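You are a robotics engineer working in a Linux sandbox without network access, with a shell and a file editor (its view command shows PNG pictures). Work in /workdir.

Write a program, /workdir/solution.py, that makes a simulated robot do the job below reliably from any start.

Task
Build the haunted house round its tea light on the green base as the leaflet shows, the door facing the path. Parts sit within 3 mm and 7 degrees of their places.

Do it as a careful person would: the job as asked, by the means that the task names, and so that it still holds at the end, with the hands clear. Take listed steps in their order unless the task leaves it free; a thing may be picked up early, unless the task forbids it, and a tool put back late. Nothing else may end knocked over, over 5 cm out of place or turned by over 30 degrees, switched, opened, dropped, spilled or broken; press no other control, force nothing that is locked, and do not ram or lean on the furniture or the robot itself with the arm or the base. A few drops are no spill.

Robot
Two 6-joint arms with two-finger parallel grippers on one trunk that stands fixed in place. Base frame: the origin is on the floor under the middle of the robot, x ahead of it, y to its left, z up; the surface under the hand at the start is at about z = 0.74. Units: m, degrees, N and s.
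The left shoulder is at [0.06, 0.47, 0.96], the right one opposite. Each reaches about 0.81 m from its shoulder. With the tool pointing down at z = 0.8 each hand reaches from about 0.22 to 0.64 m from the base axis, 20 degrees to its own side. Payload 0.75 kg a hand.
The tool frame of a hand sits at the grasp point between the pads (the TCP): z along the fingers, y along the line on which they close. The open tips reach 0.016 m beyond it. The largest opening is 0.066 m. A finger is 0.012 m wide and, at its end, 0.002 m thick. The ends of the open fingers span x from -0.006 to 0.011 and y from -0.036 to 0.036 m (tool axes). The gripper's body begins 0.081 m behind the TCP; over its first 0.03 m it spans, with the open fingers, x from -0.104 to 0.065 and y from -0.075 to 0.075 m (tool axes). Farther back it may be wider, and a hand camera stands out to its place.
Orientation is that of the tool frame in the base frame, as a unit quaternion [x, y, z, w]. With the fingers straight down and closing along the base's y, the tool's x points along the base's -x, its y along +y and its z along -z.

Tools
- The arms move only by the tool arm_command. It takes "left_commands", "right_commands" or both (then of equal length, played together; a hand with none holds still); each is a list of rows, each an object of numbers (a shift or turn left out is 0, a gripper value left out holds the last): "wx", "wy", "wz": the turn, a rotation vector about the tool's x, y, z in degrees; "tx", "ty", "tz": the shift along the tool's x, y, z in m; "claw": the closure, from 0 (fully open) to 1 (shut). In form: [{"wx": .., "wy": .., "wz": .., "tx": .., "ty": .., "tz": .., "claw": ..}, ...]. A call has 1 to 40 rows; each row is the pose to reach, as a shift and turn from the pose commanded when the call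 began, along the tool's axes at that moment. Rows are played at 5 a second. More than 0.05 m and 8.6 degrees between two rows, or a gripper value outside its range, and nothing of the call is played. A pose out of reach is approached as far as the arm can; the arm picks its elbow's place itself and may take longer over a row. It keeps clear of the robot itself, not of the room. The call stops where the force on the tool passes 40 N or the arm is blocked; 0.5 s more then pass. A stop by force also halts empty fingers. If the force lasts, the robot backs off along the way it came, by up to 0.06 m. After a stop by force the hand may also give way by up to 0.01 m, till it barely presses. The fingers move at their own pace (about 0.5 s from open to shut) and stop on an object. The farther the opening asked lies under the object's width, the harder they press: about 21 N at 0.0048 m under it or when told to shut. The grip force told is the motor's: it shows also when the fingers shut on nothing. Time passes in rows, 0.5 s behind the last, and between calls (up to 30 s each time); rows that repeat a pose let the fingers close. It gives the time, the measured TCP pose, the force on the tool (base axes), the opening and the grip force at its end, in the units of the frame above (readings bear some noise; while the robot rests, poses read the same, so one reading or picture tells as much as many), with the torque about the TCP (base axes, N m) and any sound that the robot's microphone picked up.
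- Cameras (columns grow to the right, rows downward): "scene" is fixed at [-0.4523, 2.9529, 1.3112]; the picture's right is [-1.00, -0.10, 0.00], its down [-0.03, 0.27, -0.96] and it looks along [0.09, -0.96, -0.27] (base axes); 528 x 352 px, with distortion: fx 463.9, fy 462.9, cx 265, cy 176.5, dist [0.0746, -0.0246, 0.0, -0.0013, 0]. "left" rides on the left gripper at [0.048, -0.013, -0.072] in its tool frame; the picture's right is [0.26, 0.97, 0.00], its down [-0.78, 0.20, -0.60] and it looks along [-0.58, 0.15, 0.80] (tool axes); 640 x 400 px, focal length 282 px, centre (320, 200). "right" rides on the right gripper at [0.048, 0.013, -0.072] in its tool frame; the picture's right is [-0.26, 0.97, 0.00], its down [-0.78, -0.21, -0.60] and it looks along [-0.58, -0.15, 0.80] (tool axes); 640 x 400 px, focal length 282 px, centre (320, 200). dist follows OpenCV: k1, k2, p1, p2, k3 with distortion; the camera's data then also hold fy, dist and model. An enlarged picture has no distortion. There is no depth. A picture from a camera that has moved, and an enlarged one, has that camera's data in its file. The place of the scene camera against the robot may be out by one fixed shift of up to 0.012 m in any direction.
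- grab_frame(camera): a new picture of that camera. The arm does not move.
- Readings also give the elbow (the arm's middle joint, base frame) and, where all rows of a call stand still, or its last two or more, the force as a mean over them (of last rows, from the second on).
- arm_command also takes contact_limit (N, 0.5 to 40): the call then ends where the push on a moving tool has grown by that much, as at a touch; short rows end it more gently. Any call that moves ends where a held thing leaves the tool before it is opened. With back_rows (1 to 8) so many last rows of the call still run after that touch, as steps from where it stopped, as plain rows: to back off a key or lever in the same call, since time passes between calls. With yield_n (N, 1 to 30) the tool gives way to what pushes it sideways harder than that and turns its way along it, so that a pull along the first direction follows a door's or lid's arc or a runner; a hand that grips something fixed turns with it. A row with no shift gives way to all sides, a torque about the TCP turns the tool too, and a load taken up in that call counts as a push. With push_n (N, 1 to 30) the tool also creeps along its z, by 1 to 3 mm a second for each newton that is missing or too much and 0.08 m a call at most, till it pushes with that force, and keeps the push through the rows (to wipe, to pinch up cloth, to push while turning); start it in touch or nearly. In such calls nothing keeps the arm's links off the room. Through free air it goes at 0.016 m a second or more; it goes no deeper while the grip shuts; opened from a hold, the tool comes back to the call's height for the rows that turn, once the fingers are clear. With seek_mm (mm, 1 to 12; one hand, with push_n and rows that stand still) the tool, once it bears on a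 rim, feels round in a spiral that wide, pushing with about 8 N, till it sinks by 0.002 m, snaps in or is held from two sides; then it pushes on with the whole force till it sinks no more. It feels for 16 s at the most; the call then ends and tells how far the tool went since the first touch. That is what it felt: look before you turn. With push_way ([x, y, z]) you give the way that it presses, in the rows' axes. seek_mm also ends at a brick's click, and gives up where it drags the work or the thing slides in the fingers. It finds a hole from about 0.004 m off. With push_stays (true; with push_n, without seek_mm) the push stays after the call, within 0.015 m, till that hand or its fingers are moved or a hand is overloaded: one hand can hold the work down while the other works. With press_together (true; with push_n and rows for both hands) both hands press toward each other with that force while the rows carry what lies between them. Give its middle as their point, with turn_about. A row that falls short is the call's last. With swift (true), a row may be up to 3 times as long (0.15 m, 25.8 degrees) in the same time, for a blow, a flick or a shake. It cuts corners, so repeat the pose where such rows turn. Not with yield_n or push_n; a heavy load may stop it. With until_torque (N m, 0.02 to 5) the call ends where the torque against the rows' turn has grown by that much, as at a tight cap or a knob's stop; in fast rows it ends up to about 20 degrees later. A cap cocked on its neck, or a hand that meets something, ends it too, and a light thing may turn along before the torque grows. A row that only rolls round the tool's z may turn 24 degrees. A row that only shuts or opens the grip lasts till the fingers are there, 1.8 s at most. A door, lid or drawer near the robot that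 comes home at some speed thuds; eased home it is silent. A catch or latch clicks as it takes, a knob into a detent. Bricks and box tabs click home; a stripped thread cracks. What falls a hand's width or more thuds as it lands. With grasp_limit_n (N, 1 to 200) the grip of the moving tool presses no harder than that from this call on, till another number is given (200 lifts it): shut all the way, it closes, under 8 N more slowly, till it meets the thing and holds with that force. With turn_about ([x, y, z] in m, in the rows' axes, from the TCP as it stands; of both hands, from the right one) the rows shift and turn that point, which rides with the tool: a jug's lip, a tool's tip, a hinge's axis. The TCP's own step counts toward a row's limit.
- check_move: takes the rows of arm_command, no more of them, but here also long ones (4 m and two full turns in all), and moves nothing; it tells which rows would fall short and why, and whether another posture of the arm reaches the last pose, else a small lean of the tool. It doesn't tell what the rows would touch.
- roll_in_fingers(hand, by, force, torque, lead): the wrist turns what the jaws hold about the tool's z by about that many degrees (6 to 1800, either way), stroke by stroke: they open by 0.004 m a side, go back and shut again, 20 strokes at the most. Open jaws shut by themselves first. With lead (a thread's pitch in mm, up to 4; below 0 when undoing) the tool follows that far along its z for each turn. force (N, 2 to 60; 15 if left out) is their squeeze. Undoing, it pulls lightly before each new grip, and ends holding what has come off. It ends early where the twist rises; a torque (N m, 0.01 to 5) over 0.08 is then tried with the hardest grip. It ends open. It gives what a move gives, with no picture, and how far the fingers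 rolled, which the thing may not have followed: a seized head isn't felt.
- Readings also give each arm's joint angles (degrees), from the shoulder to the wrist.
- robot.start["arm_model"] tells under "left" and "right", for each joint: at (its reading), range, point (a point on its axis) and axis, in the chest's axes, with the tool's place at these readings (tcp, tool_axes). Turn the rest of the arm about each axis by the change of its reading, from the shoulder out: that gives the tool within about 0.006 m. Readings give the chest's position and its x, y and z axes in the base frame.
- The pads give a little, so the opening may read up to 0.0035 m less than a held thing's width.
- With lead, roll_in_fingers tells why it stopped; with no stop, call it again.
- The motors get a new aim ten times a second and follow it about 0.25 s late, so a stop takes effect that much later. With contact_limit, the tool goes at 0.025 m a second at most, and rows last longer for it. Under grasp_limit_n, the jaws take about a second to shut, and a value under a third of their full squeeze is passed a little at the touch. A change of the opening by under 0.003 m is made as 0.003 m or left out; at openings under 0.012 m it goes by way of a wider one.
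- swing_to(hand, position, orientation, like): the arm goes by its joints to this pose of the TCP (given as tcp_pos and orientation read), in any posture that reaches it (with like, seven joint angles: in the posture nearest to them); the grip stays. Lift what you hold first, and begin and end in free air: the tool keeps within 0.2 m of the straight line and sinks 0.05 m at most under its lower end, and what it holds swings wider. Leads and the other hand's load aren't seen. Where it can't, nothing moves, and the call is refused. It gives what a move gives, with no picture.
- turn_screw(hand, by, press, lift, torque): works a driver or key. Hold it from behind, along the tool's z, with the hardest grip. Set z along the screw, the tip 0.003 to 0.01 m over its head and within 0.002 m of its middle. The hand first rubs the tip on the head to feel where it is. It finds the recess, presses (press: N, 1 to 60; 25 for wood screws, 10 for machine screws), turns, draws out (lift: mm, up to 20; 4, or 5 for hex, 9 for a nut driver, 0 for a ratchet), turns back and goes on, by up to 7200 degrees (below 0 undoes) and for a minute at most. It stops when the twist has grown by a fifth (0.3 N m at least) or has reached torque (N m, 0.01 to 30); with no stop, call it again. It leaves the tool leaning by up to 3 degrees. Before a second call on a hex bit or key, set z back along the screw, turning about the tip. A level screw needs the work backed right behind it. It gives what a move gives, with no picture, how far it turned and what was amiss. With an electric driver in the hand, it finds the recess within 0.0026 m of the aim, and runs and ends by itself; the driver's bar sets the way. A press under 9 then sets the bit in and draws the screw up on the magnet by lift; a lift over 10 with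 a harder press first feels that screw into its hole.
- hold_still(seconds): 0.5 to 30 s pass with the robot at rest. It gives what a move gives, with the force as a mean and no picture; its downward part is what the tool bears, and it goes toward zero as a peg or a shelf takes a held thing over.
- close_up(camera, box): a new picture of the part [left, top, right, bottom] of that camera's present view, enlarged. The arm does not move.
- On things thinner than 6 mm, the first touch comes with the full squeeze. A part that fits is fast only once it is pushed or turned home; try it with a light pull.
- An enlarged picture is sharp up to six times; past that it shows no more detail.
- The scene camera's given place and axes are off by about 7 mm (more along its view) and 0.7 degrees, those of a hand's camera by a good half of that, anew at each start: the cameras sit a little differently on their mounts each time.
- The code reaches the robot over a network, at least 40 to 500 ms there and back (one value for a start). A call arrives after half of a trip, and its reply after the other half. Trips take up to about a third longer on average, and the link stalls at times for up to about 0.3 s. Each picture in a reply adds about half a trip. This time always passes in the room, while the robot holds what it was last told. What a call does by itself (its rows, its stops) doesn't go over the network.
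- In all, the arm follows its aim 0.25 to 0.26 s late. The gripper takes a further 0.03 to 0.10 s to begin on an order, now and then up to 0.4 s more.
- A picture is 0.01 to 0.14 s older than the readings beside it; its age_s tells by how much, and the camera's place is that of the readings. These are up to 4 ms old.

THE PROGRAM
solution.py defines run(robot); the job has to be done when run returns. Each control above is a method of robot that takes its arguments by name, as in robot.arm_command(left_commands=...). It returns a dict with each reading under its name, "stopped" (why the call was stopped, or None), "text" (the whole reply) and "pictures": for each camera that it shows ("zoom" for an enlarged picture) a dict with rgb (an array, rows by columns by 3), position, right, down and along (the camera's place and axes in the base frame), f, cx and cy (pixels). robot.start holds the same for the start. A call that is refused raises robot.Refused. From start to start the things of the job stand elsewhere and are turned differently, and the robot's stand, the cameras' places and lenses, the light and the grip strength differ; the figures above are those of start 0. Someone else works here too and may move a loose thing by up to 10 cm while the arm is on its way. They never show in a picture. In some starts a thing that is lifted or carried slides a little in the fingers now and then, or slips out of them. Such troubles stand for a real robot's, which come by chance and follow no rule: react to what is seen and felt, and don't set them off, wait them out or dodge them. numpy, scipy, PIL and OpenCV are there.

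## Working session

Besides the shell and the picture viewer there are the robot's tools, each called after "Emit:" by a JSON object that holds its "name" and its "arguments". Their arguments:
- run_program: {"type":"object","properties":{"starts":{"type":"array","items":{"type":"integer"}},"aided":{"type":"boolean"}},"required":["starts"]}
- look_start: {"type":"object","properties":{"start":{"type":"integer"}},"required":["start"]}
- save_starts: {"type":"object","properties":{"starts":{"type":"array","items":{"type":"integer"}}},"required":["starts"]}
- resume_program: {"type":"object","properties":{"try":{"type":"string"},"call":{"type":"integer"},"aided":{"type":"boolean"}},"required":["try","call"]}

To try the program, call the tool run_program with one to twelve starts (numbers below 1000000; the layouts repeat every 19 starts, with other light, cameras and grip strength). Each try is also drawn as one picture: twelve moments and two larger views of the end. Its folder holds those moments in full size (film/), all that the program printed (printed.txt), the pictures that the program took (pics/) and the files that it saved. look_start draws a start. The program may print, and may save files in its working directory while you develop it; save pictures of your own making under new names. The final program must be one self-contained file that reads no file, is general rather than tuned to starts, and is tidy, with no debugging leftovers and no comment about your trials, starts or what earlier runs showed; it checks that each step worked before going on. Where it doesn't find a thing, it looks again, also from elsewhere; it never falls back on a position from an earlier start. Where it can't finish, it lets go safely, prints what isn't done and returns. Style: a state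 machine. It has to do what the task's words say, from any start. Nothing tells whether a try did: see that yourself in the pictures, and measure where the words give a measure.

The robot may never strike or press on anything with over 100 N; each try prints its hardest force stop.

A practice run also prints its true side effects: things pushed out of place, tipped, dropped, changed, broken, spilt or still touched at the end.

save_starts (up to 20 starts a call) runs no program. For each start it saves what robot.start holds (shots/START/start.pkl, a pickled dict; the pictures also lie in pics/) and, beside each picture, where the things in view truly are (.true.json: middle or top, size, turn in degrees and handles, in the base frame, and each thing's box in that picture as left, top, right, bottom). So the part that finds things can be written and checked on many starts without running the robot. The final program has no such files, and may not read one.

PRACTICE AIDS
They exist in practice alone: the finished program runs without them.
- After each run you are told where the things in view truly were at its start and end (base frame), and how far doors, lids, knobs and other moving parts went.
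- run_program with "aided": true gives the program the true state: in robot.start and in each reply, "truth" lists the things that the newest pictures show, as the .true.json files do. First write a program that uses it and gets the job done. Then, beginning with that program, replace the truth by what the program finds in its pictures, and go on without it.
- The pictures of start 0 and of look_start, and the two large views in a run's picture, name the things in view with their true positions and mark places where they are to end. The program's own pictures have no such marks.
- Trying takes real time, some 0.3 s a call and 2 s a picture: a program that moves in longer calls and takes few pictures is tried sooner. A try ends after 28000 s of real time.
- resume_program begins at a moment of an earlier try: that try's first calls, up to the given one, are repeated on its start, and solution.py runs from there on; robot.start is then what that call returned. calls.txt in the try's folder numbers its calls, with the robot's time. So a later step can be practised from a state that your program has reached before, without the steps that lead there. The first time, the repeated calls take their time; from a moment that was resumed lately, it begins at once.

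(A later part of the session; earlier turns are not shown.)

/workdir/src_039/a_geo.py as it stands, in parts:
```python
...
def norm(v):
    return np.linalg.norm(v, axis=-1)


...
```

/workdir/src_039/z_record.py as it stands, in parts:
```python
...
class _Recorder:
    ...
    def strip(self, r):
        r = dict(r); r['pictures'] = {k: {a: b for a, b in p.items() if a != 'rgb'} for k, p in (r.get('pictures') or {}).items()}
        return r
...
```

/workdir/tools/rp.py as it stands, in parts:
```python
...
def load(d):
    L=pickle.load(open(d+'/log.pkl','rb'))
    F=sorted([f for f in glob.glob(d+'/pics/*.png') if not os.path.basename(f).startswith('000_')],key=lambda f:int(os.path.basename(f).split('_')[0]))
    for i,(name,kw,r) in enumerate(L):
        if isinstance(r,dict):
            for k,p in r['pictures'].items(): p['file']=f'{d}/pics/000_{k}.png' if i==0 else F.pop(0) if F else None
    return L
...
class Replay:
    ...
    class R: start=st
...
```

Emit:
{"name": "run_program", "arguments": {"starts": [179,180,181,182,183,184,185,186,187,188,189,190]}}

```text
start 179: the program ran to its end; ended at 1079 s after 621 calls; force stops 0; side effects: none; picture: runs/039_start179/film.png
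truly, at the start (base frame, m): graveyard base middle [0.403, 0.122, 0.749], turned -169.0 degrees; battery tea light middle [0.348, 0.376, 0.758], turned -141.0 degrees; window wall middle [0.368, 0.275, 0.776], turned -96.0 degrees; window wall middle [0.337, 0.279, 0.776], turned -96.0 degrees; window wall middle [0.305, 0.283, 0.776], turned -96.0 degrees; door wall middle [0.273, 0.286, 0.776], turned -96.0 degrees; grooved corner post middle [0.453, -0.043, 0.782], turned -82.0 degrees; grooved corner post middle [0.459, -0.086, 0.782], turned -82.0 degrees; grooved corner post middle [0.466, -0.13, 0.782], turned -82.0 degrees; grooved corner post middle [0.472, -0.173, 0.782], turned -82.0 degrees; upper storey middle [0.496, 0.297, 0.768], turned -158.0 degrees; slate roof middle [0.539, 0.428, 0.758], turned 101.0 degrees; roof bat middle [0.411, -0.156, 0.775], turned -82.0 degrees; gravestone middle [0.34, -0.07, 0.766], turned -82.0 degrees; dead tree middle [0.399, -0.071, 0.778], turned -82.0 degrees; post holder middle [0.405, -0.116, 0.747], turned -82.0 degrees
truly, at the end (base frame, m): graveyard base middle [0.364, 0.097, 0.749], turned -142.0 degrees; window wall middle [0.405, 0.103, 0.786], turned -52.0 degrees; window wall middle [0.349, 0.059, 0.786], turned 129.0 degrees; door wall middle [0.354, 0.11, 0.786], turned -142.0 degrees; grooved corner post middle [0.428, 0.075, 0.782], turned 38.0 degrees; grooved corner post middle [0.383, 0.132, 0.782], turned -52.0 degrees; grooved corner post middle [0.326, 0.088, 0.782], turned -52.0 degrees; grooved corner post middle [0.371, 0.031, 0.782], turned 38.0 degrees; upper storey middle [0.378, 0.082, 0.842], turned 38.0 degrees; slate roof middle [0.378, 0.082, 0.882], turned -142.0 degrees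; chimney middle [0.358, 0.066, 0.906], turned 128.0 degrees; chimney middle [0.399, 0.098, 0.906], turned 128.0 degrees; roof bat middle [0.378, 0.082, 0.921], turned -142.0 degrees; gravestone middle [0.285, 0.098, 0.766], turned -142.0 degrees; dead tree middle [0.385, 0.177, 0.778], turned -142.0 degrees; earring box middle [0.287, -0.425, 0.748], turned -84.0 degrees
Setback: the post holder has moved
The house is built.

start 180: the program ran to its end; ended at 1105 s after 613 calls; force stops 0; side effects: none; picture: runs/039_start180/film.png
truly, at the start (base frame, m): graveyard base middle [0.306, 0.062, 0.749], turned -9.0 degrees; window wall middle [0.393, 0.256, 0.776], turned -73.0 degrees; window wall middle [0.362, 0.247, 0.776], turned -73.0 degrees; window wall middle [0.332, 0.238, 0.776], turned -73.0 degrees; door wall middle [0.301, 0.229, 0.776], turned -73.0 degrees; grooved corner post middle [0.348, -0.129, 0.782], turned -74.0 degrees; grooved corner post middle [0.36, -0.171, 0.782], turned -74.0 degrees; grooved corner post middle [0.372, -0.213, 0.782], turned -74.0 degrees; grooved corner post middle [0.385, -0.256, 0.782], turned -74.0 degrees; upper storey middle [0.536, 0.28, 0.768], turned -168.0 degrees; slate roof middle [0.476, 0.389, 0.758], turned 2.0 degrees; chimney middle [0.445, 0.025, 0.756], turned -144.0 degrees; chimney middle [0.309, -0.071, 0.756], turned 13.0 degrees; roof bat middle [0.322, -0.247, 0.775], turned -74.0 degrees; gravestone middle [0.239, -0.172, 0.766], turned -74.0 degrees; dead tree middle [0.298, -0.165, 0.778], turned -74.0 degrees
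truly, at the end (base frame, m): graveyard base middle [0.318, 0.005, 0.749], turned -8.0 degrees; battery tea light middle [0.322, 0.024, 0.772], turned -64.0 degrees; window wall middle [0.285, 0.03, 0.786], turned 82.0 degrees; window wall middle [0.326, 0.06, 0.786], turned -8.0 degrees; door wall middle [0.317, -0.011, 0.786], turned 172.0 degrees; grooved corner post middle [0.362, 0.055, 0.782], turned 172.0 degrees; grooved corner post middle [0.29, 0.066, 0.782], turned 172.0 degrees; grooved corner post middle [0.28, -0.005, 0.782], turned -9.0 degrees; grooved corner post middle [0.352, -0.016, 0.782], turned -8.0 degrees; upper storey middle [0.321, 0.025, 0.842], turned 172.0 degrees; slate roof middle [0.321, 0.025, 0.882], turned 172.0 degrees; chimney middle [0.296, 0.029, 0.906], turned 172.0 degrees; chimney middle [0.347, 0.021, 0.906], turned -9.0 degrees; roof bat middle [0.321, 0.025, 0.921], turned -8.0 degrees; gravestone middle [0.372, -0.053, 0.766], turned -8.0 degrees; dead tree middle [0.245, -0.035, 0.778], turned -8.0 degrees
The house is built.

start 181: the program ran to its end; ended at 1256 s after 683 calls; force stops 0; side effects: none; picture: runs/039_start181/film.png
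truly, at the start (base frame, m): graveyard base middle [0.485, 0.119, 0.749], turned -170.0 degrees; battery tea light middle [0.394, 0.399, 0.758], turned -132.0 degrees; window wall middle [0.426, 0.307, 0.776], turned -82.0 degrees; window wall middle [0.394, 0.303, 0.776], turned -82.0 degrees; window wall middle [0.363, 0.298, 0.776], turned -82.0 degrees; door wall middle [0.331, 0.294, 0.776], turned -82.0 degrees; grooved corner post middle [0.607, -0.041, 0.782], turned -75.0 degrees; grooved corner post middle [0.618, -0.083, 0.782], turned -75.0 degrees; grooved corner post middle [0.63, -0.126, 0.782], turned -75.0 degrees; grooved corner post middle [0.641, -0.169, 0.782], turned -75.0 degrees; upper storey middle [0.579, 0.301, 0.768], turned -119.0 degrees; slate roof middle [0.659, 0.436, 0.758], turned -40.0 degrees; chimney middle [0.412, -0.049, 0.756], turned -84.0 degrees; chimney middle [0.428, -0.276, 0.756], turned 39.0 degrees; roof bat middle [0.578, -0.158, 0.775], turned -75.0 degrees; gravestone middle [0.498, -0.081, 0.766], turned -75.0 degrees
truly, at the end (base frame, m): graveyard base middle [0.364, 0.081, 0.749], turned -97.0 degrees; window wall middle [0.389, 0.114, 0.786], turned -8.0 degrees; window wall middle [0.38, 0.042, 0.786], turned -7.0 degrees; door wall middle [0.349, 0.083, 0.786], turned -97.0 degrees; grooved corner post middle [0.415, 0.038, 0.782], turned -7.0 degrees; grooved corner post middle [0.425, 0.11, 0.782], turned -7.0 degrees; grooved corner post middle [0.344, 0.047, 0.782], turned -7.0 degrees; grooved corner post middle [0.353, 0.119, 0.782], turned -7.0 degrees; upper storey middle [0.384, 0.078, 0.842], turned 83.0 degrees; slate roof middle [0.385, 0.078, 0.882], turned -97.0 degrees; chimney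 middle [0.388, 0.104, 0.906], turned -7.0 degrees; chimney middle [0.382, 0.053, 0.906], turned 173.0 degrees; roof bat middle [0.385, 0.078, 0.921], turned -97.0 degrees; gravestone middle [0.307, 0.026, 0.766], turned -97.0 degrees; dead tree middle [0.323, 0.153, 0.778], turned -97.0 degrees; earring box middle [0.387, -0.375, 0.748], turned -84.0 degrees
Setback: the post did not go in
Setback: the post did not go in
The house is built.

start 182: the program ran to its end; ended at 1177 s after 653 calls; force stops 0; side effects: none; picture: runs/039_start182/film.png
truly, at the start (base frame, m): graveyard base middle [0.377, 0.04, 0.749], turned -90.0 degrees; battery tea light middle [0.449, 0.398, 0.758], turned -94.0 degrees; window wall middle [0.312, 0.236, 0.776], turned -119.0 degrees; window wall middle [0.284, 0.251, 0.776], turned -119.0 degrees; window wall middle [0.256, 0.267, 0.776], turned -119.0 degrees; door wall middle [0.228, 0.282, 0.776], turned -119.0 degrees; grooved corner post middle [0.337, -0.113, 0.782], turned -98.0 degrees; grooved corner post middle [0.331, -0.157, 0.782], turned -98.0 degrees; grooved corner post middle [0.325, -0.2, 0.782], turned -98.0 degrees; grooved corner post middle [0.319, -0.244, 0.782], turned -98.0 degrees; upper storey middle [0.48, 0.237, 0.768], turned 166.0 degrees; slate roof middle [0.291, 0.39, 0.758], turned -139.0 degrees; chimney middle [0.393, -0.124, 0.756], turned -15.0 degrees; chimney middle [0.385, -0.301, 0.756], turned -76.0 degrees; roof bat middle [0.265, -0.21, 0.775], turned -98.0 degrees; dead tree middle [0.277, -0.126, 0.778], turned -98.0 degrees
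truly, at the end (base frame, m): graveyard base middle [0.378, 0.041, 0.749], turned -90.0 degrees; battery tea light middle [0.398, 0.042, 0.772], turned 168.0 degrees; window wall middle [0.399, 0.005, 0.786], turned 0.0 degrees; door wall middle [0.362, 0.041, 0.786], turned -89.0 degrees; grooved corner post middle [0.362, 0.077, 0.782], turned 0.0 degrees; grooved corner post middle [0.434, 0.005, 0.782], turned 1.0 degrees; grooved corner post middle [0.362, 0.005, 0.782], turned 90.0 degrees; upper storey middle [0.399, 0.041, 0.842], turned -89.0 degrees; slate roof middle [0.399, 0.042, 0.882], turned -89.0 degrees; chimney middle [0.4, 0.016, 0.906], turned -89.0 degrees; chimney middle [0.399, 0.068, 0.906], turned -89.0 degrees; roof bat middle [0.399, 0.041, 0.921], turned -89.0 degrees; gravestone middle [0.328, -0.021, 0.766], turned -90.0 degrees; dead tree middle [0.328, 0.108, 0.778], turned -90.0 degrees; earring box middle [0.287, -0.475, 0.748], turned -84.0 degrees; wall holder middle [0.269, 0.259, 0.747], turned -119.0 degrees
Setback: the tree did not go in
Setback: the gravestone did not go in
The house is built.

start 183: the program ran to its end; ended at 1058 s after 637 calls; force stops 0; side effects: none; picture: runs/039_start183/film.png
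truly, at the start (base frame, m): graveyard base middle [0.456, -0.005, 0.749], turned 2.0 degrees; window wall middle [0.408, 0.213, 0.776], turned -89.0 degrees; window wall middle [0.376, 0.212, 0.776], turned -89.0 degrees; window wall middle [0.344, 0.212, 0.776], turned -89.0 degrees; door wall middle [0.312, 0.211, 0.776], turned -89.0 degrees; grooved corner post middle [0.415, -0.208, 0.782], turned -90.0 degrees; grooved corner post middle [0.415, -0.252, 0.782], turned -90.0 degrees; grooved corner post middle [0.415, -0.296, 0.782], turned -90.0 degrees; grooved corner post middle [0.416, -0.34, 0.782], turned -90.0 degrees; upper storey middle [0.503, 0.16, 0.768], turned 98.0 degrees; slate roof middle [0.556, 0.312, 0.758], turned 43.0 degrees; chimney middle [0.511, -0.143, 0.756], turned -91.0 degrees; roof bat middle [0.357, -0.315, 0.775], turned -90.0 degrees; dead tree middle [0.357, -0.229, 0.778], turned -90.0 degrees; post holder middle [0.357, -0.275, 0.747], turned -90.0 degrees; candle tin middle [0.392, -0.525, 0.748], turned -100.0 degrees
truly, at the end (base frame, m): graveyard base middle [0.386, -0.037, 0.749], turned -12.0 degrees; battery tea light middle [0.39, -0.017, 0.772], turned -141.0 degrees; window wall middle [0.355, -0.011, 0.786], turned 79.0 degrees; door wall middle [0.383, -0.053, 0.786], turned 169.0 degrees; grooved corner post middle [0.419, -0.06, 0.782], turned -12.0 degrees; grooved corner post middle [0.362, 0.025, 0.782], turned -13.0 degrees; grooved corner post middle [0.348, -0.046, 0.782], turned -11.0 degrees; upper storey middle [0.391, -0.017, 0.842], turned 169.0 degrees; slate roof middle [0.392, -0.017, 0.882], turned -11.0 degrees; chimney middle [0.418, -0.022, 0.906], turned -102.0 degrees; roof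 bat middle [0.392, -0.017, 0.921], turned -11.0 degrees; gravestone middle [0.437, -0.099, 0.766], turned -12.0 degrees; dead tree middle [0.311, -0.073, 0.778], turned -12.0 degrees; earring box middle [0.287, -0.525, 0.748], turned -84.0 degrees; post holder middle [0.355, -0.274, 0.747], turned -90.0 degrees; candle tin middle [0.392, -0.525, 0.748], turned -100.0 degrees
Setback: the post did not go in
Setback: the bat did not go in
The house is built.

start 184: the program ran to its end; ended at 1223 s after 657 calls; force stops 0; side effects: none; picture: runs/039_start184/film.png
truly, at the start (base frame, m): graveyard base middle [0.395, 0.171, 0.749], turned -17.0 degrees; battery tea light middle [0.347, 0.525, 0.758], turned -79.0 degrees; window wall middle [0.365, 0.395, 0.776], turned -64.0 degrees; window wall middle [0.337, 0.381, 0.776], turned -64.0 degrees; window wall middle [0.308, 0.367, 0.776], turned -64.0 degrees; door wall middle [0.279, 0.352, 0.776], turned -64.0 degrees; grooved corner post middle [0.495, -0.011, 0.782], turned -94.0 degrees; grooved corner post middle [0.492, -0.055, 0.782], turned -94.0 degrees; grooved corner post middle [0.489, -0.099, 0.782], turned -94.0 degrees; grooved corner post middle [0.486, -0.143, 0.782], turned -94.0 degrees; upper storey middle [0.505, 0.361, 0.768], turned -80.0 degrees; slate roof middle [0.476, 0.507, 0.758], turned 69.0 degrees; chimney middle [0.55, -0.176, 0.756], turned -33.0 degrees; chimney middle [0.305, -0.108, 0.756], turned 155.0 degrees; roof bat middle [0.43, -0.113, 0.775], turned -94.0 degrees; gravestone middle [0.378, -0.015, 0.766], turned -94.0 degrees
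truly, at the end (base frame, m): graveyard base middle [0.339, 0.147, 0.749], turned -91.0 degrees; window wall middle [0.359, 0.183, 0.786], turned -2.0 degrees; window wall middle [0.358, 0.111, 0.786], turned 178.0 degrees; window wall middle [0.395, 0.145, 0.786], turned -90.0 degrees; door wall middle [0.323, 0.147, 0.786], turned -91.0 degrees; grooved corner post middle [0.395, 0.182, 0.782], turned 179.0 degrees; grooved corner post middle [0.322, 0.112, 0.782], turned 0.0 degrees; grooved corner post middle [0.394, 0.11, 0.782], turned -1.0 degrees; grooved corner post middle [0.323, 0.184, 0.782], turned -1.0 degrees; upper storey middle [0.359, 0.146, 0.842], turned 89.0 degrees; slate roof middle [0.359, 0.146, 0.882], turned -91.0 degrees; chimney middle [0.359, 0.12, 0.906], turned 89.0 degrees; chimney middle [0.36, 0.172, 0.906], turned 179.0 degrees; roof bat middle [0.36, 0.146, 0.921], turned -91.0 degrees; gravestone middle [0.288, 0.087, 0.766], turned -90.0 degrees; dead tree middle [0.29, 0.215, 0.778], turned -91.0 degrees
Setback: the post did not go in
Setback: the gravestone did not go in
Setback: the gravestone did not go in
The house is built.

start 185: the program ran to its end; ended at 1488 s after 736 calls; force stops 0; side effects: none; picture: runs/039_start185/film.png
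truly, at the start (base frame, m): graveyard base middle [0.537, -0.011, 0.749], turned -177.0 degrees; battery tea light middle [0.281, 0.37, 0.758], turned -71.0 degrees; window wall middle [0.476, 0.257, 0.776], turned -80.0 degrees; window wall middle [0.444, 0.251, 0.776], turned -80.0 degrees; window wall middle [0.413, 0.246, 0.776], turned -80.0 degrees; door wall middle [0.381, 0.24, 0.776], turned -80.0 degrees; grooved corner post middle [0.38, -0.093, 0.782], turned -99.0 degrees; grooved corner post middle [0.373, -0.136, 0.782], turned -99.0 degrees; grooved corner post middle [0.366, -0.179, 0.782], turned -99.0 degrees; grooved corner post middle [0.359, -0.223, 0.782], turned -99.0 degrees; upper storey middle [0.573, 0.193, 0.768], turned 82.0 degrees; slate roof middle [0.374, 0.098, 0.758], turned 3.0 degrees; chimney middle [0.361, 0.012, 0.756], turned -113.0 degrees; chimney middle [0.398, -0.001, 0.756], turned 1.0 degrees; roof bat middle [0.306, -0.188, 0.775], turned -99.0 degrees; gravestone middle [0.264, -0.085, 0.766], turned -99.0 degrees
truly, at the end (base frame, m): graveyard base middle [0.381, 0.062, 0.749], turned -103.0 degrees; window wall middle [0.393, 0.022, 0.786], turned -12.0 degrees; window wall middle [0.409, 0.092, 0.786], turned -13.0 degrees; door wall middle [0.366, 0.065, 0.786], turned -102.0 degrees; grooved corner post middle [0.444, 0.085, 0.782], turned -102.0 degrees; grooved corner post middle [0.358, 0.03, 0.782], turned -103.0 degrees; grooved corner post middle [0.374, 0.1, 0.782], turned -12.0 degrees; grooved corner post middle [0.428, 0.015, 0.782], turned 77.0 degrees; upper storey middle [0.4, 0.057, 0.842], turned 78.0 degrees; slate roof middle [0.4, 0.056, 0.882], turned 78.0 degrees; chimney middle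 [0.406, 0.082, 0.906], turned -12.0 degrees; chimney middle [0.394, 0.031, 0.906], turned 168.0 degrees; roof bat middle [0.4, 0.056, 0.921], turned -102.0 degrees; gravestone middle [0.319, 0.012, 0.766], turned -103.0 degrees; dead tree middle [0.347, 0.138, 0.778], turned -103.0 degrees; earring box middle [0.337, -0.475, 0.748], turned -84.0 degrees
Setback: stopped in row 10 (left hand): the held thing left the tool; the commanded pose is now the measured one
Setback: stopped in row 1 (left hand): the held thing left the tool; the commanded pose is now the measured one
Setback: the post did not go in
The house is built.

start 186: the program ran to its end; ended at 1244 s after 600 calls; force stops 0; side effects: none; picture: runs/039_start186/film.png
truly, at the start (base frame, m): graveyard base middle [0.392, 0.081, 0.749], turned -175.0 degrees; battery tea light middle [0.359, 0.414, 0.758], turned -58.0 degrees; window wall middle [0.397, 0.275, 0.776], turned -78.0 degrees; window wall middle [0.366, 0.269, 0.776], turned -78.0 degrees; window wall middle [0.335, 0.262, 0.776], turned -78.0 degrees; door wall middle [0.303, 0.256, 0.776], turned -78.0 degrees; grooved corner post middle [0.38, -0.086, 0.782], turned -86.0 degrees; grooved corner post middle [0.383, -0.13, 0.782], turned -86.0 degrees; grooved corner post middle [0.387, -0.174, 0.782], turned -86.0 degrees; grooved corner post middle [0.39, -0.218, 0.782], turned -86.0 degrees; upper storey middle [0.574, 0.215, 0.768], turned 14.0 degrees; slate roof middle [0.562, 0.366, 0.758], turned 69.0 degrees; chimney middle [0.469, -0.09, 0.756], turned 2.0 degrees; chimney middle [0.324, -0.351, 0.756], turned -10.0 degrees; roof bat middle [0.33, -0.197, 0.775], turned -86.0 degrees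; gravestone middle [0.265, -0.106, 0.766], turned -86.0 degrees
truly, at the end (base frame, m): graveyard base middle [0.371, 0.063, 0.749], turned -163.0 degrees; window wall middle [0.412, 0.055, 0.786], turned -73.0 degrees; window wall middle [0.388, 0.01, 0.786], turned -163.0 degrees; window wall middle [0.343, 0.034, 0.786], turned -73.0 degrees; grooved corner post middle [0.401, 0.09, 0.782], turned 17.0 degrees; grooved corner post middle [0.332, 0.068, 0.782], turned -73.0 degrees; grooved corner post middle [0.353, -0.001, 0.782], turned 17.0 degrees; grooved corner post middle [0.422, 0.02, 0.782], turned 17.0 degrees; upper storey middle [0.378, 0.045, 0.842], turned 17.0 degrees; slate roof middle [0.378, 0.046, 0.882], turned 17.0 degrees; chimney middle [0.403, 0.054, 0.906], turned -73.0 degrees; chimney middle [0.353, 0.038, 0.906], turned 107.0 degrees; roof bat middle [0.378, 0.046, 0.921], turned -163.0 degrees; gravestone middle [0.297, 0.093, 0.766], turned -163.0 degrees; dead tree middle [0.42, 0.131, 0.778], turned -163.0 degrees; earring box middle [0.337, -0.475, 0.748], turned -84.0 degrees
The house is built.

start 187: the program ran to its end; ended at 1227 s after 612 calls; force stops 0; side effects: none; picture: runs/039_start187/film.png
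truly, at the start (base frame, m): graveyard base middle [0.472, 0.153, 0.749], turned 104.0 degrees; battery tea light middle [0.379, 0.493, 0.758], turned -127.0 degrees; window wall middle [0.389, 0.335, 0.776], turned -86.0 degrees; window wall middle [0.357, 0.333, 0.776], turned -86.0 degrees; window wall middle [0.325, 0.331, 0.776], turned -86.0 degrees; door wall middle [0.293, 0.328, 0.776], turned -86.0 degrees; grooved corner post middle [0.481, -0.002, 0.782], turned -83.0 degrees; grooved corner post middle [0.486, -0.046, 0.782], turned -83.0 degrees; grooved corner post middle [0.492, -0.089, 0.782], turned -83.0 degrees; grooved corner post middle [0.498, -0.133, 0.782], turned -83.0 degrees; upper storey middle [0.63, 0.402, 0.768], turned 143.0 degrees; slate roof middle [0.473, 0.33, 0.758], turned -92.0 degrees; chimney middle [0.375, -0.217, 0.756], turned 37.0 degrees; chimney middle [0.607, 0.0, 0.756], turned -93.0 degrees; roof bat middle [0.437, -0.114, 0.775], turned -83.0 degrees; gravestone middle [0.367, -0.028, 0.766], turned -83.0 degrees
truly, at the end (base frame, m): graveyard base middle [0.349, 0.136, 0.749], turned 60.0 degrees; battery tea light middle [0.332, 0.146, 0.772], turned -156.0 degrees; window wall middle [0.314, 0.115, 0.786], turned 149.0 degrees; window wall middle [0.301, 0.164, 0.786], turned 60.0 degrees; window wall middle [0.351, 0.177, 0.786], turned -31.0 degrees; door wall middle [0.363, 0.128, 0.786], turned 60.0 degrees; grooved corner post middle [0.381, 0.159, 0.782], turned -120.0 degrees; grooved corner post middle [0.345, 0.097, 0.782], turned -30.0 degrees; grooved corner post middle [0.282, 0.133, 0.782], turned -30.0 degrees; upper storey middle [0.333, 0.146, 0.842], turned -121.0 degrees; slate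 roof middle [0.333, 0.145, 0.882], turned -121.0 degrees; chimney middle [0.346, 0.168, 0.906], turned 149.0 degrees; chimney middle [0.319, 0.122, 0.906], turned 149.0 degrees; roof bat middle [0.333, 0.145, 0.921], turned 59.0 degrees; gravestone middle [0.424, 0.164, 0.766], turned 60.0 degrees; dead tree middle [0.359, 0.053, 0.778], turned 60.0 degrees
The house is built.

start 188: the program ran to its end; ended at 1216 s after 613 calls; force stops 0; side effects: none; picture: runs/039_start188/film.png
truly, at the start (base frame, m): graveyard base middle [0.568, -0.012, 0.749], turned -180.0 degrees; battery tea light middle [0.356, -0.036, 0.758], turned 93.0 degrees; window wall middle [0.425, 0.215, 0.776], turned -112.0 degrees; window wall middle [0.396, 0.226, 0.776], turned -112.0 degrees; window wall middle [0.366, 0.238, 0.776], turned -112.0 degrees; door wall middle [0.336, 0.25, 0.776], turned -112.0 degrees; grooved corner post middle [0.5, -0.182, 0.782], turned -102.0 degrees; grooved corner post middle [0.491, -0.225, 0.782], turned -102.0 degrees; grooved corner post middle [0.482, -0.268, 0.782], turned -102.0 degrees; grooved corner post middle [0.473, -0.311, 0.782], turned -102.0 degrees; upper storey middle [0.604, 0.176, 0.768], turned 40.0 degrees; slate roof middle [0.537, 0.322, 0.758], turned -62.0 degrees; chimney middle [0.572, -0.328, 0.756], turned 176.0 degrees; chimney middle [0.7, -0.266, 0.756], turned -27.0 degrees; roof bat middle [0.422, -0.274, 0.775], turned -102.0 degrees; gravestone middle [0.384, -0.169, 0.766], turned -102.0 degrees
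truly, at the end (base frame, m): graveyard base middle [0.343, -0.001, 0.749], turned -92.0 degrees; window wall middle [0.362, -0.037, 0.786], turned 179.0 degrees; door wall middle [0.327, 0.0, 0.786], turned -92.0 degrees; grooved corner post middle [0.398, -0.038, 0.782], turned -92.0 degrees; grooved corner post middle [0.326, -0.036, 0.782], turned -92.0 degrees; grooved corner post middle [0.328, 0.036, 0.782], turned -2.0 degrees; upper storey middle [0.364, -0.001, 0.842], turned 88.0 degrees; slate roof middle [0.364, 0.0, 0.882], turned 88.0 degrees; chimney middle [0.365, 0.025, 0.906], turned 178.0 degrees; chimney middle [0.363, -0.026, 0.906], turned 88.0 degrees; roof bat middle [0.364, 0.0, 0.921], turned -92.0 degrees; gravestone middle [0.291, -0.061, 0.766], turned -92.0 degrees; dead tree middle [0.295, 0.067, 0.778], turned -92.0 degrees; wall holder middle [0.379, 0.233, 0.747], turned -111.0 degrees; earring box middle [0.387, -0.525, 0.748], turned -84.0 degrees; post holder middle [0.428, -0.237, 0.747], turned -102.0 degrees
The house is built.

start 189: the program ran to its end; ended at 1497 s after 764 calls; force stops 0; side effects: none; picture: runs/039_start189/film.png
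truly, at the start (base frame, m): graveyard base middle [0.384, 0.027, 0.749], turned -87.0 degrees; battery tea light middle [0.226, 0.386, 0.758], turned -132.0 degrees; window wall middle [0.375, 0.28, 0.776], turned -71.0 degrees; window wall middle [0.345, 0.27, 0.776], turned -71.0 degrees; window wall middle [0.315, 0.26, 0.776], turned -71.0 degrees; door wall middle [0.284, 0.25, 0.776], turned -71.0 degrees; grooved corner post middle [0.402, -0.151, 0.782], turned -103.0 degrees; grooved corner post middle [0.392, -0.193, 0.782], turned -103.0 degrees; grooved corner post middle [0.382, -0.236, 0.782], turned -103.0 degrees; grooved corner post middle [0.371, -0.279, 0.782], turned -103.0 degrees; upper storey middle [0.539, 0.335, 0.768], turned 40.0 degrees; slate roof middle [0.398, 0.403, 0.758], turned 54.0 degrees; chimney middle [0.513, -0.016, 0.756], turned -176.0 degrees; roof bat middle [0.321, -0.24, 0.775], turned -103.0 degrees; gravestone middle [0.287, -0.134, 0.766], turned -103.0 degrees; dead tree middle [0.341, -0.157, 0.778], turned -103.0 degrees
truly, at the end (base frame, m): graveyard base middle [0.351, 0.026, 0.749], turned -87.0 degrees; window wall middle [0.373, -0.01, 0.786], turned -177.0 degrees; door wall middle [0.335, 0.024, 0.786], turned -87.0 degrees; grooved corner post middle [0.405, 0.064, 0.782], turned 2.0 degrees; grooved corner post middle [0.409, -0.008, 0.782], turned 3.0 degrees; grooved corner post middle [0.333, 0.061, 0.782], turned 2.0 degrees; grooved corner post middle [0.337, -0.011, 0.782], turned -87.0 degrees; upper storey middle [0.371, 0.026, 0.842], turned -87.0 degrees; slate roof middle [0.371, 0.025, 0.882], turned 93.0 degrees; chimney middle [0.372, 0.0, 0.906], turned 93.0 degrees; chimney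 middle [0.37, 0.051, 0.906], turned -177.0 degrees; roof bat middle [0.371, 0.025, 0.921], turned -87.0 degrees; gravestone middle [0.304, -0.038, 0.766], turned -87.0 degrees; dead tree middle [0.298, 0.09, 0.778], turned -87.0 degrees; earring box middle [0.287, -0.475, 0.748], turned -84.0 degrees; wall holder middle [0.33, 0.266, 0.747], turned -71.0 degrees
Setback: stopped in row 8 (left hand): the held thing left the tool; the commanded pose is now the measured one
Setback: the tree is not seen in the hand
Setback: stopped in row 8 (left hand): the held thing left the tool; the commanded pose is now the measured one
Setback: the gravestone did not go in
The house is built.

start 190: the program ran to its end; ended at 1234 s after 635 calls; force stops 0; side effects: none; picture: runs/039_start190/film.png
truly, at the start (base frame, m): graveyard base middle [0.544, -0.031, 0.749], turned -17.0 degrees; battery tea light middle [0.339, 0.034, 0.758], turned -8.0 degrees; window wall middle [0.452, 0.202, 0.776], turned -103.0 degrees; window wall middle [0.421, 0.209, 0.776], turned -103.0 degrees; window wall middle [0.39, 0.216, 0.776], turned -103.0 degrees; door wall middle [0.359, 0.223, 0.776], turned -103.0 degrees; grooved corner post middle [0.506, -0.182, 0.782], turned -90.0 degrees; grooved corner post middle [0.506, -0.226, 0.782], turned -90.0 degrees; grooved corner post middle [0.506, -0.27, 0.782], turned -90.0 degrees; grooved corner post middle [0.506, -0.314, 0.782], turned -90.0 degrees; upper storey middle [0.563, 0.179, 0.768], turned -67.0 degrees; slate roof middle [0.36, 0.329, 0.758], turned -146.0 degrees; chimney middle [0.636, -0.189, 0.756], turned -147.0 degrees; chimney middle [0.309, -0.324, 0.756], turned 71.0 degrees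; roof bat middle [0.448, -0.288, 0.775], turned -90.0 degrees; gravestone middle [0.39, -0.192, 0.766], turned -90.0 degrees
truly, at the end (base frame, m): graveyard base middle [0.386, 0.0, 0.749], turned -4.0 degrees; battery tea light middle [0.388, 0.019, 0.772], turned -43.0 degrees; window wall middle [0.352, 0.023, 0.786], turned 86.0 degrees; door wall middle [0.386, -0.016, 0.786], turned 176.0 degrees; grooved corner post middle [0.35, -0.014, 0.782], turned -4.0 degrees; grooved corner post middle [0.354, 0.058, 0.782], turned -4.0 degrees; grooved corner post middle [0.422, -0.018, 0.782], turned -4.0 degrees; upper storey middle [0.389, 0.02, 0.842], turned -3.0 degrees; slate roof middle [0.389, 0.021, 0.882], turned -3.0 degrees; chimney middle [0.415, 0.02, 0.906], turned -94.0 degrees; chimney middle [0.364, 0.022, 0.906], turned -4.0 degrees; roof bat middle [0.389, 0.02, 0.921], turned -3.0 degrees; gravestone middle [0.445, -0.054, 0.766], turned -4.0 degrees; dead tree middle [0.317, -0.045, 0.778], turned -4.0 degrees; earring box middle [0.387, -0.525, 0.748], turned -84.0 degrees; wall holder middle [0.403, 0.213, 0.747], turned -102.0 degrees
The house is built.
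```

```bash
cd /workdir; cat tools/ends.py; ls runs/039_start179; for r in 027 028 029 032 033 036 039; do echo $r $(cat runs/${r}_*/printed.txt | grep "did not go in" | sed 's/Setback: the //; s/ did not go in//' | sort | uniq -c | tr '\n' ' '); done
```

```text
"""ends.py run: the last two pictures of each try"""
from rp import *
ims=[]
for d in runs(int(sys.argv[1])):
    F=sorted([f for f in glob.glob(d+'/pics/*.png')],key=lambda f:int(os.path.basename(f).split('_')[0]))[-2:]
    for f in F:
        im=np.array(Image.open(f).convert('RGB'))[::-1,::-1][:,80:560].copy(); cv2.putText(im,d.split('start')[1],(4,30),0,1,(0,255,0),2); ims.append(im)
sheet(ims,6,sc=0.55)
calls.txt
film
film.png
pics
printed.txt
solution.py
027 1 bat 3 chimney 4 gravestone 21 post
028 16 bat 3 gravestone 21 post 3 upper storey 1 window wall
029 9 gravestone 4 post 7 tree
032 2 gravestone 5 post 3 tree 1 window wall
033 1 door wall 4 gravestone 1 post
036 1 bat 1 chimney 1 door wall 2 gravestone 3 post 1 tree 11 window wall
039 1 bat 4 gravestone 5 post 1 tree
```

```bash
cd /workdir/tools; cat > chk.py <<'E'
"""chk.py file: lines 'start base x y yaw; kind x y z yaw; ...' (mm, degrees) against the leaflet's places"""
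import sys,numpy as np
P={'L':([(0,20)],772,1),'P':([(x,y) for x in(-36,36) for y in(-16,56)],782,90),'W':([(-36,20,90),(36,20,90),(0,56,0)],786,180),'D':([(0,-16)],786,180),
   'S':([(0,20)],842,180),'R':([(0,20)],882,180),'C':([(-26,20),(26,20)],906,90),'B':([(0,20)],921,360),'G':([(62,-50)],766,360),'T':([(-66,-50)],778,360)}
for line in open(sys.argv[1]):
    head,*parts=line.strip().split(';'); n,bx,by,ba=map(float,head.split()); a=np.radians(ba); R=np.array([[np.cos(a),-np.sin(a)],[np.sin(a),np.cos(a)]]); worst=[]
    for p in parts:
        k,*v=p.split(); x,y,z,t=map(float,v); spots,h,sym=P[k]; loc=R.T@[x-bx,y-by]
        s=min(spots,key=lambda s:np.hypot(*(loc-s[:2]))); d=np.linalg.norm([*(loc-s[:2]),z-h]); e=abs((t-ba-(s[2] if len(s)>2 else 0)+sym/2)%sym-sym/2)*(sym>1)
        worst.append((d,e,k))
    print(int(n),len(parts),'parts listed; worst %.1f mm (%s), %.0f deg'%(max(worst)[0],max(worst)[2],max(w[1] for w in worst)))
E
cat > /tmp/e39.txt <<'E'
179 364 97 -142;W 405 103 786 -52;W 349 59 786 129;D 354 110 786 -142;P 428 75 782 38;P 383 132 782 -52;P 326 88 782 -52;P 371 31 782 38;S 378 82 842 38;R 378 82 882 -142;C 358 66 906 128;C 399 98 906 128;B 378 82 921 -142;G 285 98 766 -142;T 385 177 778 -142
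180 318 5 -8;L 322 24 772 -64;W 285 30 786 82;W 326 60 786 -8;D 317 -11 786 172;P 362 55 782 172;P 290 66 782 172;P 280 -5 782 -9;P 352 -16 782 -8;S 321 25 842 172;R 321 25 882 172;C 296 29 906 172;C 347 21 906 -9;B 321 25 921 -8;G 372 -53 766 -8;T 245 -35 778 -8
181 364 81 -97;W 389 114 786 -8;W 380 42 786 -7;D 349 83 786 -97;P 415 38 782 -7;P 425 110 782 -7;P 344 47 782 -7;P 353 119 782 -7;S 384 78 842 83;R 385 78 882 -97;C 388 104 906 -7;C 382 53 906 173;B 385 78 921 -97;G 307 26 766 -97;T 323 153 778 -97
182 378 41 -90;L 398 42 772 168;W 399 5 786 0;D 362 41 786 -89;P 362 77 782 0;P 434 5 782 1;P 362 5 782 90;S 399 41 842 -89;R 399 42 882 -89;C 400 16 906 -89;C 399 68 906 -89;B 399 41 921 -89;G 328 -21 766 -90;T 328 108 778 -90
183 386 -37 -12;L 390 -17 772 -141;W 355 -11 786 79;D 383 -53 786 169;P 419 -60 782 -12;P 362 25 782 -13;P 348 -46 782 -11;S 391 -17 842 169;R 392 -17 882 -11;C 418 -22 906 -102;B 392 -17 921 -11;G 437 -99 766 -12;T 311 -73 778 -12
184 339 147 -91;W 359 183 786 -2;W 358 111 786 178;W 395 145 786 -90;D 323 147 786 -91;P 395 182 782 179;P 322 112 782 0;P 394 110 782 -1;P 323 184 782 -1;S 359 146 842 89;R 359 146 882 -91;C 359 120 906 89;C 360 172 906 179;B 360 146 921 -91;G 288 87 766 -90;T 290 215 778 -91
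185 381 62 -103;W 393 22 786 -12;W 409 92 786 -13;D 366 65 786 -102;P 444 85 782 -102;P 358 30 782 -103;P 374 100 782 -12;P 428 15 782 77;S 400 57 842 78;R 400 56 882 78;C 406 82 906 -12;C 394 31 906 168;B 400 56 921 -102;G 319 12 766 -103;T 347 138 778 -103
186 371 63 -163;W 412 55 786 -73;W 388 10 786 -163;W 343 34 786 -73;P 401 90 782 17;P 332 68 782 -73;P 353 -1 782 17;P 422 20 782 17;S 378 45 842 17;R 378 46 882 17;C 403 54 906 -73;C 353 38 906 107;B 378 46 921 -163;G 297 93 766 -163;T 420 131 778 -163
187 349 136 60;L 332 146 772 -156;W 314 115 786 149;W 301 164 786 60;W 351 177 786 -31;D 363 128 786 60;P 381 159 782 -120;P 345 97 782 -30;P 282 133 782 -30;S 333 146 842 -121;R 333 145 882 -121;C 346 168 906 149;C 319 122 906 149;B 333 145 921 59;G 424 164 766 60;T 359 53 778 60
188 343 -1 -92;W 362 -37 786 179;D 327 0 786 -92;P 398 -38 782 -92;P 326 -36 782 -92;P 328 36 782 -2;S 364 -1 842 88;R 364 0 882 88;C 365 25 906 178;C 363 -26 906 88;B 364 0 921 -92;G 291 -61 766 -92;T 295 67 778 -92
189 351 26 -87;W 373 -10 786 -177;D 335 24 786 -87;P 405 64 782 2;P 409 -8 782 3;P 333 61 782 2;P 337 -11 782 -87;S 371 26 842 -87;R 371 25 882 93;C 372 0 906 93;C 370 51 906 -177;B 371 25 921 -87;G 304 -38 766 -87;T 298 90 778 -87
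190 386 0 -4;L 388 19 772 -43;W 352 23 786 86;D 386 -16 786 176;P 350 -14 782 -4;P 354 58 782 -4;P 422 -18 782 -4;S 389 20 842 -3;R 389 21 882 -3;C 415 20 906 -94;C 364 22 906 -4;B 389 20 921 -3;G 445 -54 766 -4;T 317 -45 778 -4
E
python chk.py /tmp/e39.txt; python ends.py 39
```

```text
179 14 parts listed; worst 2.3 mm (C), 1 deg
180 15 parts listed; worst 1.5 mm (L), 1 deg
181 14 parts listed; worst 1.3 mm (C), 1 deg
182 13 parts listed; worst 2.2 mm (C), 1 deg
183 12 parts listed; worst 2.6 mm (C), 1 deg
184 15 parts listed; worst 1.2 mm (B), 1 deg
185 14 parts listed; worst 1.6 mm (R), 1 deg
186 14 parts listed; worst 2.8 mm (C), 0 deg
187 15 parts listed; worst 1.7 mm (R), 1 deg
188 12 parts listed; worst 2.0 mm (R), 1 deg
189 13 parts listed; worst 2.0 mm (C), 1 deg
190 13 parts listed; worst 2.6 mm (C), 1 deg
```

View /workdir/pics/a.png

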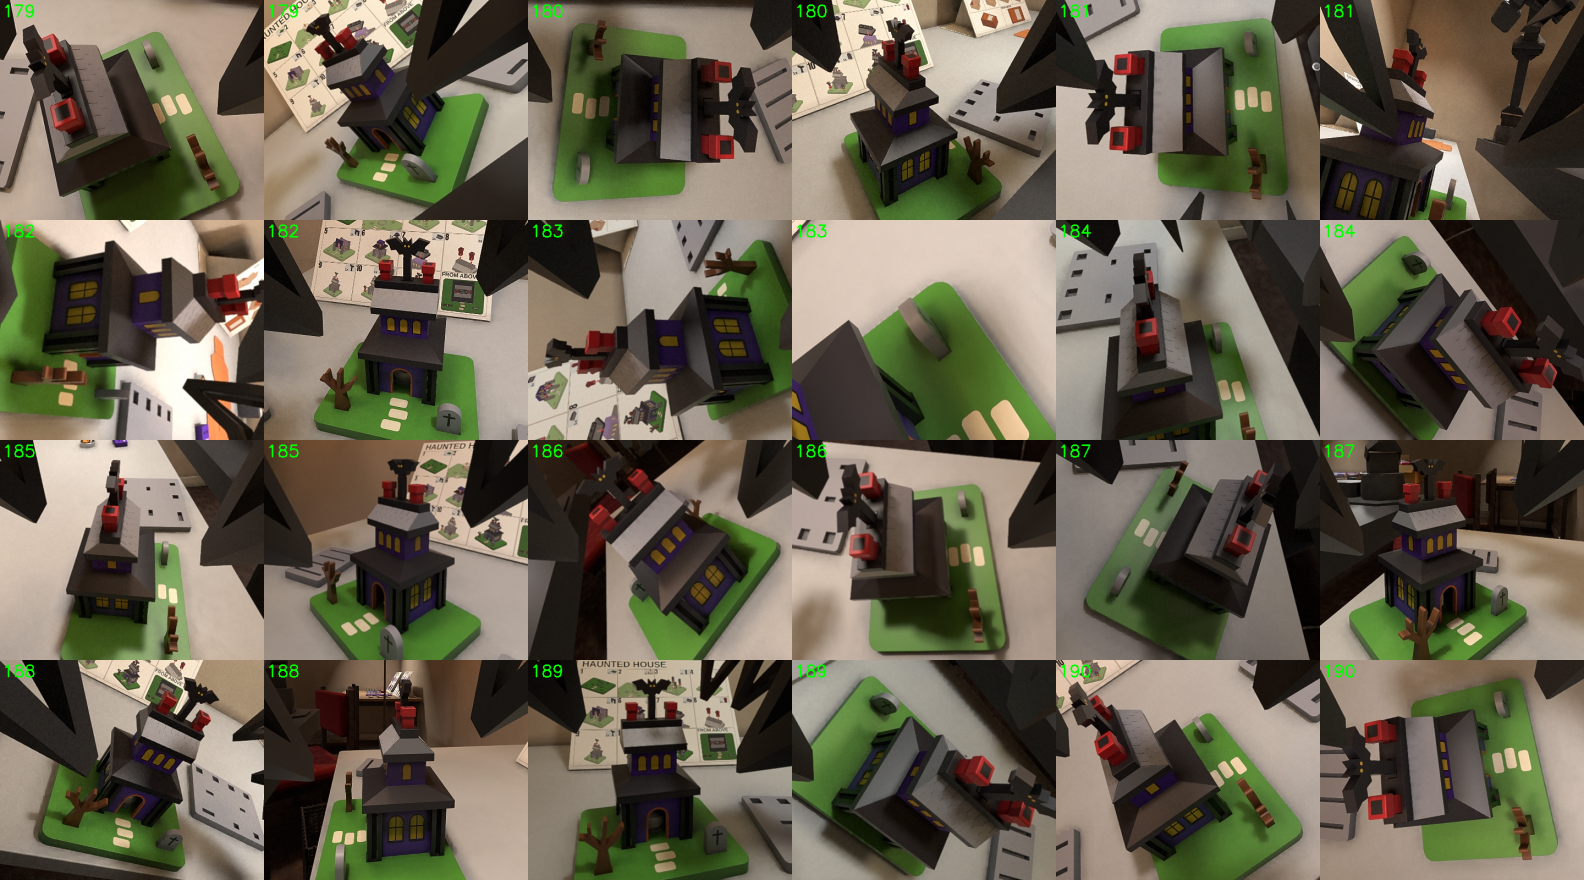

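```bash
cd /workdir; head -c 900 shots/0/pics/000_scene.true.json; echo; ls start0/pics; python - <<'E'
import json,glob
for f in glob.glob('start0/pics/*.json'):
    d=json.load(open(f)); print(f,list(d)[:20])
E
grep -n "gauge\|   fit " runs/032_start143/trace.txt | tail -14 | cut -c1-130
```

```text
{"time_s": 0.0, "things": [{"name": "graveyard base", "centre": [0.544, -0.031, 0.749], "size": [0.19, 0.15, 0.018], "yaw": -17.0, "tilt": 0, "foot_top_z": [0.74, 0.758], "box": [150, 128, 172, 135]}, {"name": "battery tea light", "centre": [0.339, 0.034, 0.758], "size": [0.037, 0.037, 0.036], "yaw": -8.0, "tilt": 0, "foot_top_z": [0.74, 0.776], "box": [186, 129, 191, 135]}, {"name": "window wall", "centre": [0.452, 0.202, 0.776], "size": [0.063, 0.005, 0.064], "yaw": -103.0, "tilt": 0, "foot_top_z": [0.744, 0.808], "box": [160, 128, 166, 138]}, {"name": "window wall", "centre": [0.421, 0.209, 0.776], "size": [0.063, 0.005, 0.064], "yaw": -103.0, "tilt": 0, "foot_top_z": [0.744, 0.808], "box": [165, 128, 170, 138]}, {"name": "window wall", "centre": [0.39, 0.216, 0.776], "size": [0.063, 0.005, 0.064], "yaw": -103.0, "tilt": 0, "foot_top_z": [0.744, 0.808], "box": [170, 128, 175, 137]}, {
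000_left.json
000_left.png
000_right.json
000_right.png
000_scene.json
000_scene.png
start0/pics/000_left.json ['position', 'right', 'down', 'along', 'f', 'cx', 'cy', 'age_s']
start0/pics/000_scene.json ['position', 'right', 'down', 'along', 'f', 'cx', 'cy', 'fy', 'dist', 'model', 'age_s']
start0/pics/000_right.json ['position', 'right', 'down', 'along', 'f', 'cx', 'cy', 'age_s']
407: 637    fit gravestone: s0.82 n46 d[0.5 1.7 0.1][1.9 0.3 1.4]
408: 637    gauge 11
411: 641    fit base: s0.93 n440 d[-0.1 -0.1 -0.3][-0.1 0.1 0.0]
412: 641    fit upper storey: s0.92 n246 d[-1.6 -0.0 0.0][0.1 0.1 -0.1]
413: 641    fit roof: s0.94 n297 d[0.2 -1.2 -0.5][-0.4 -0.0 0.5]
414: 641    fit base: s0.93 n436 d[-0.0 0.0 -0.5][-0.0 0.1 0.0]
415: 641    fit upper storey: s0.93 n241 d[-0.0 0.0 -0.2][-0.0 0.1 0.0]
416: 641    fit roof: s0.94 n300 d[-0.0 -0.0 0.0][-0.0 0.0 -0.0]
417: 641    fit chimney: s0.83 n83 d[0.6 0.7 -2.0][-0.9 -0.0 -0.3]
418: 641    fit chimney: s0.90 n133 d[-0.7 0.1 0.2][-0.5 0.6 0.5]
419: 641    fit tree: s0.82 n237 d[-0.1 -0.6 -0.6][-0.3 -0.7 0.0]
420: 641    fit bat: s0.89 n156 d[0.4 -0.9 -0.1][-1.1 -0.2 0.2]
421: 641    fit gravestone: s0.77 n99 d[0.3 0.5 -0.6][0.4 -0.3 0.4]
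422: 641    gauge 11 11 11 11 11 11 11
```

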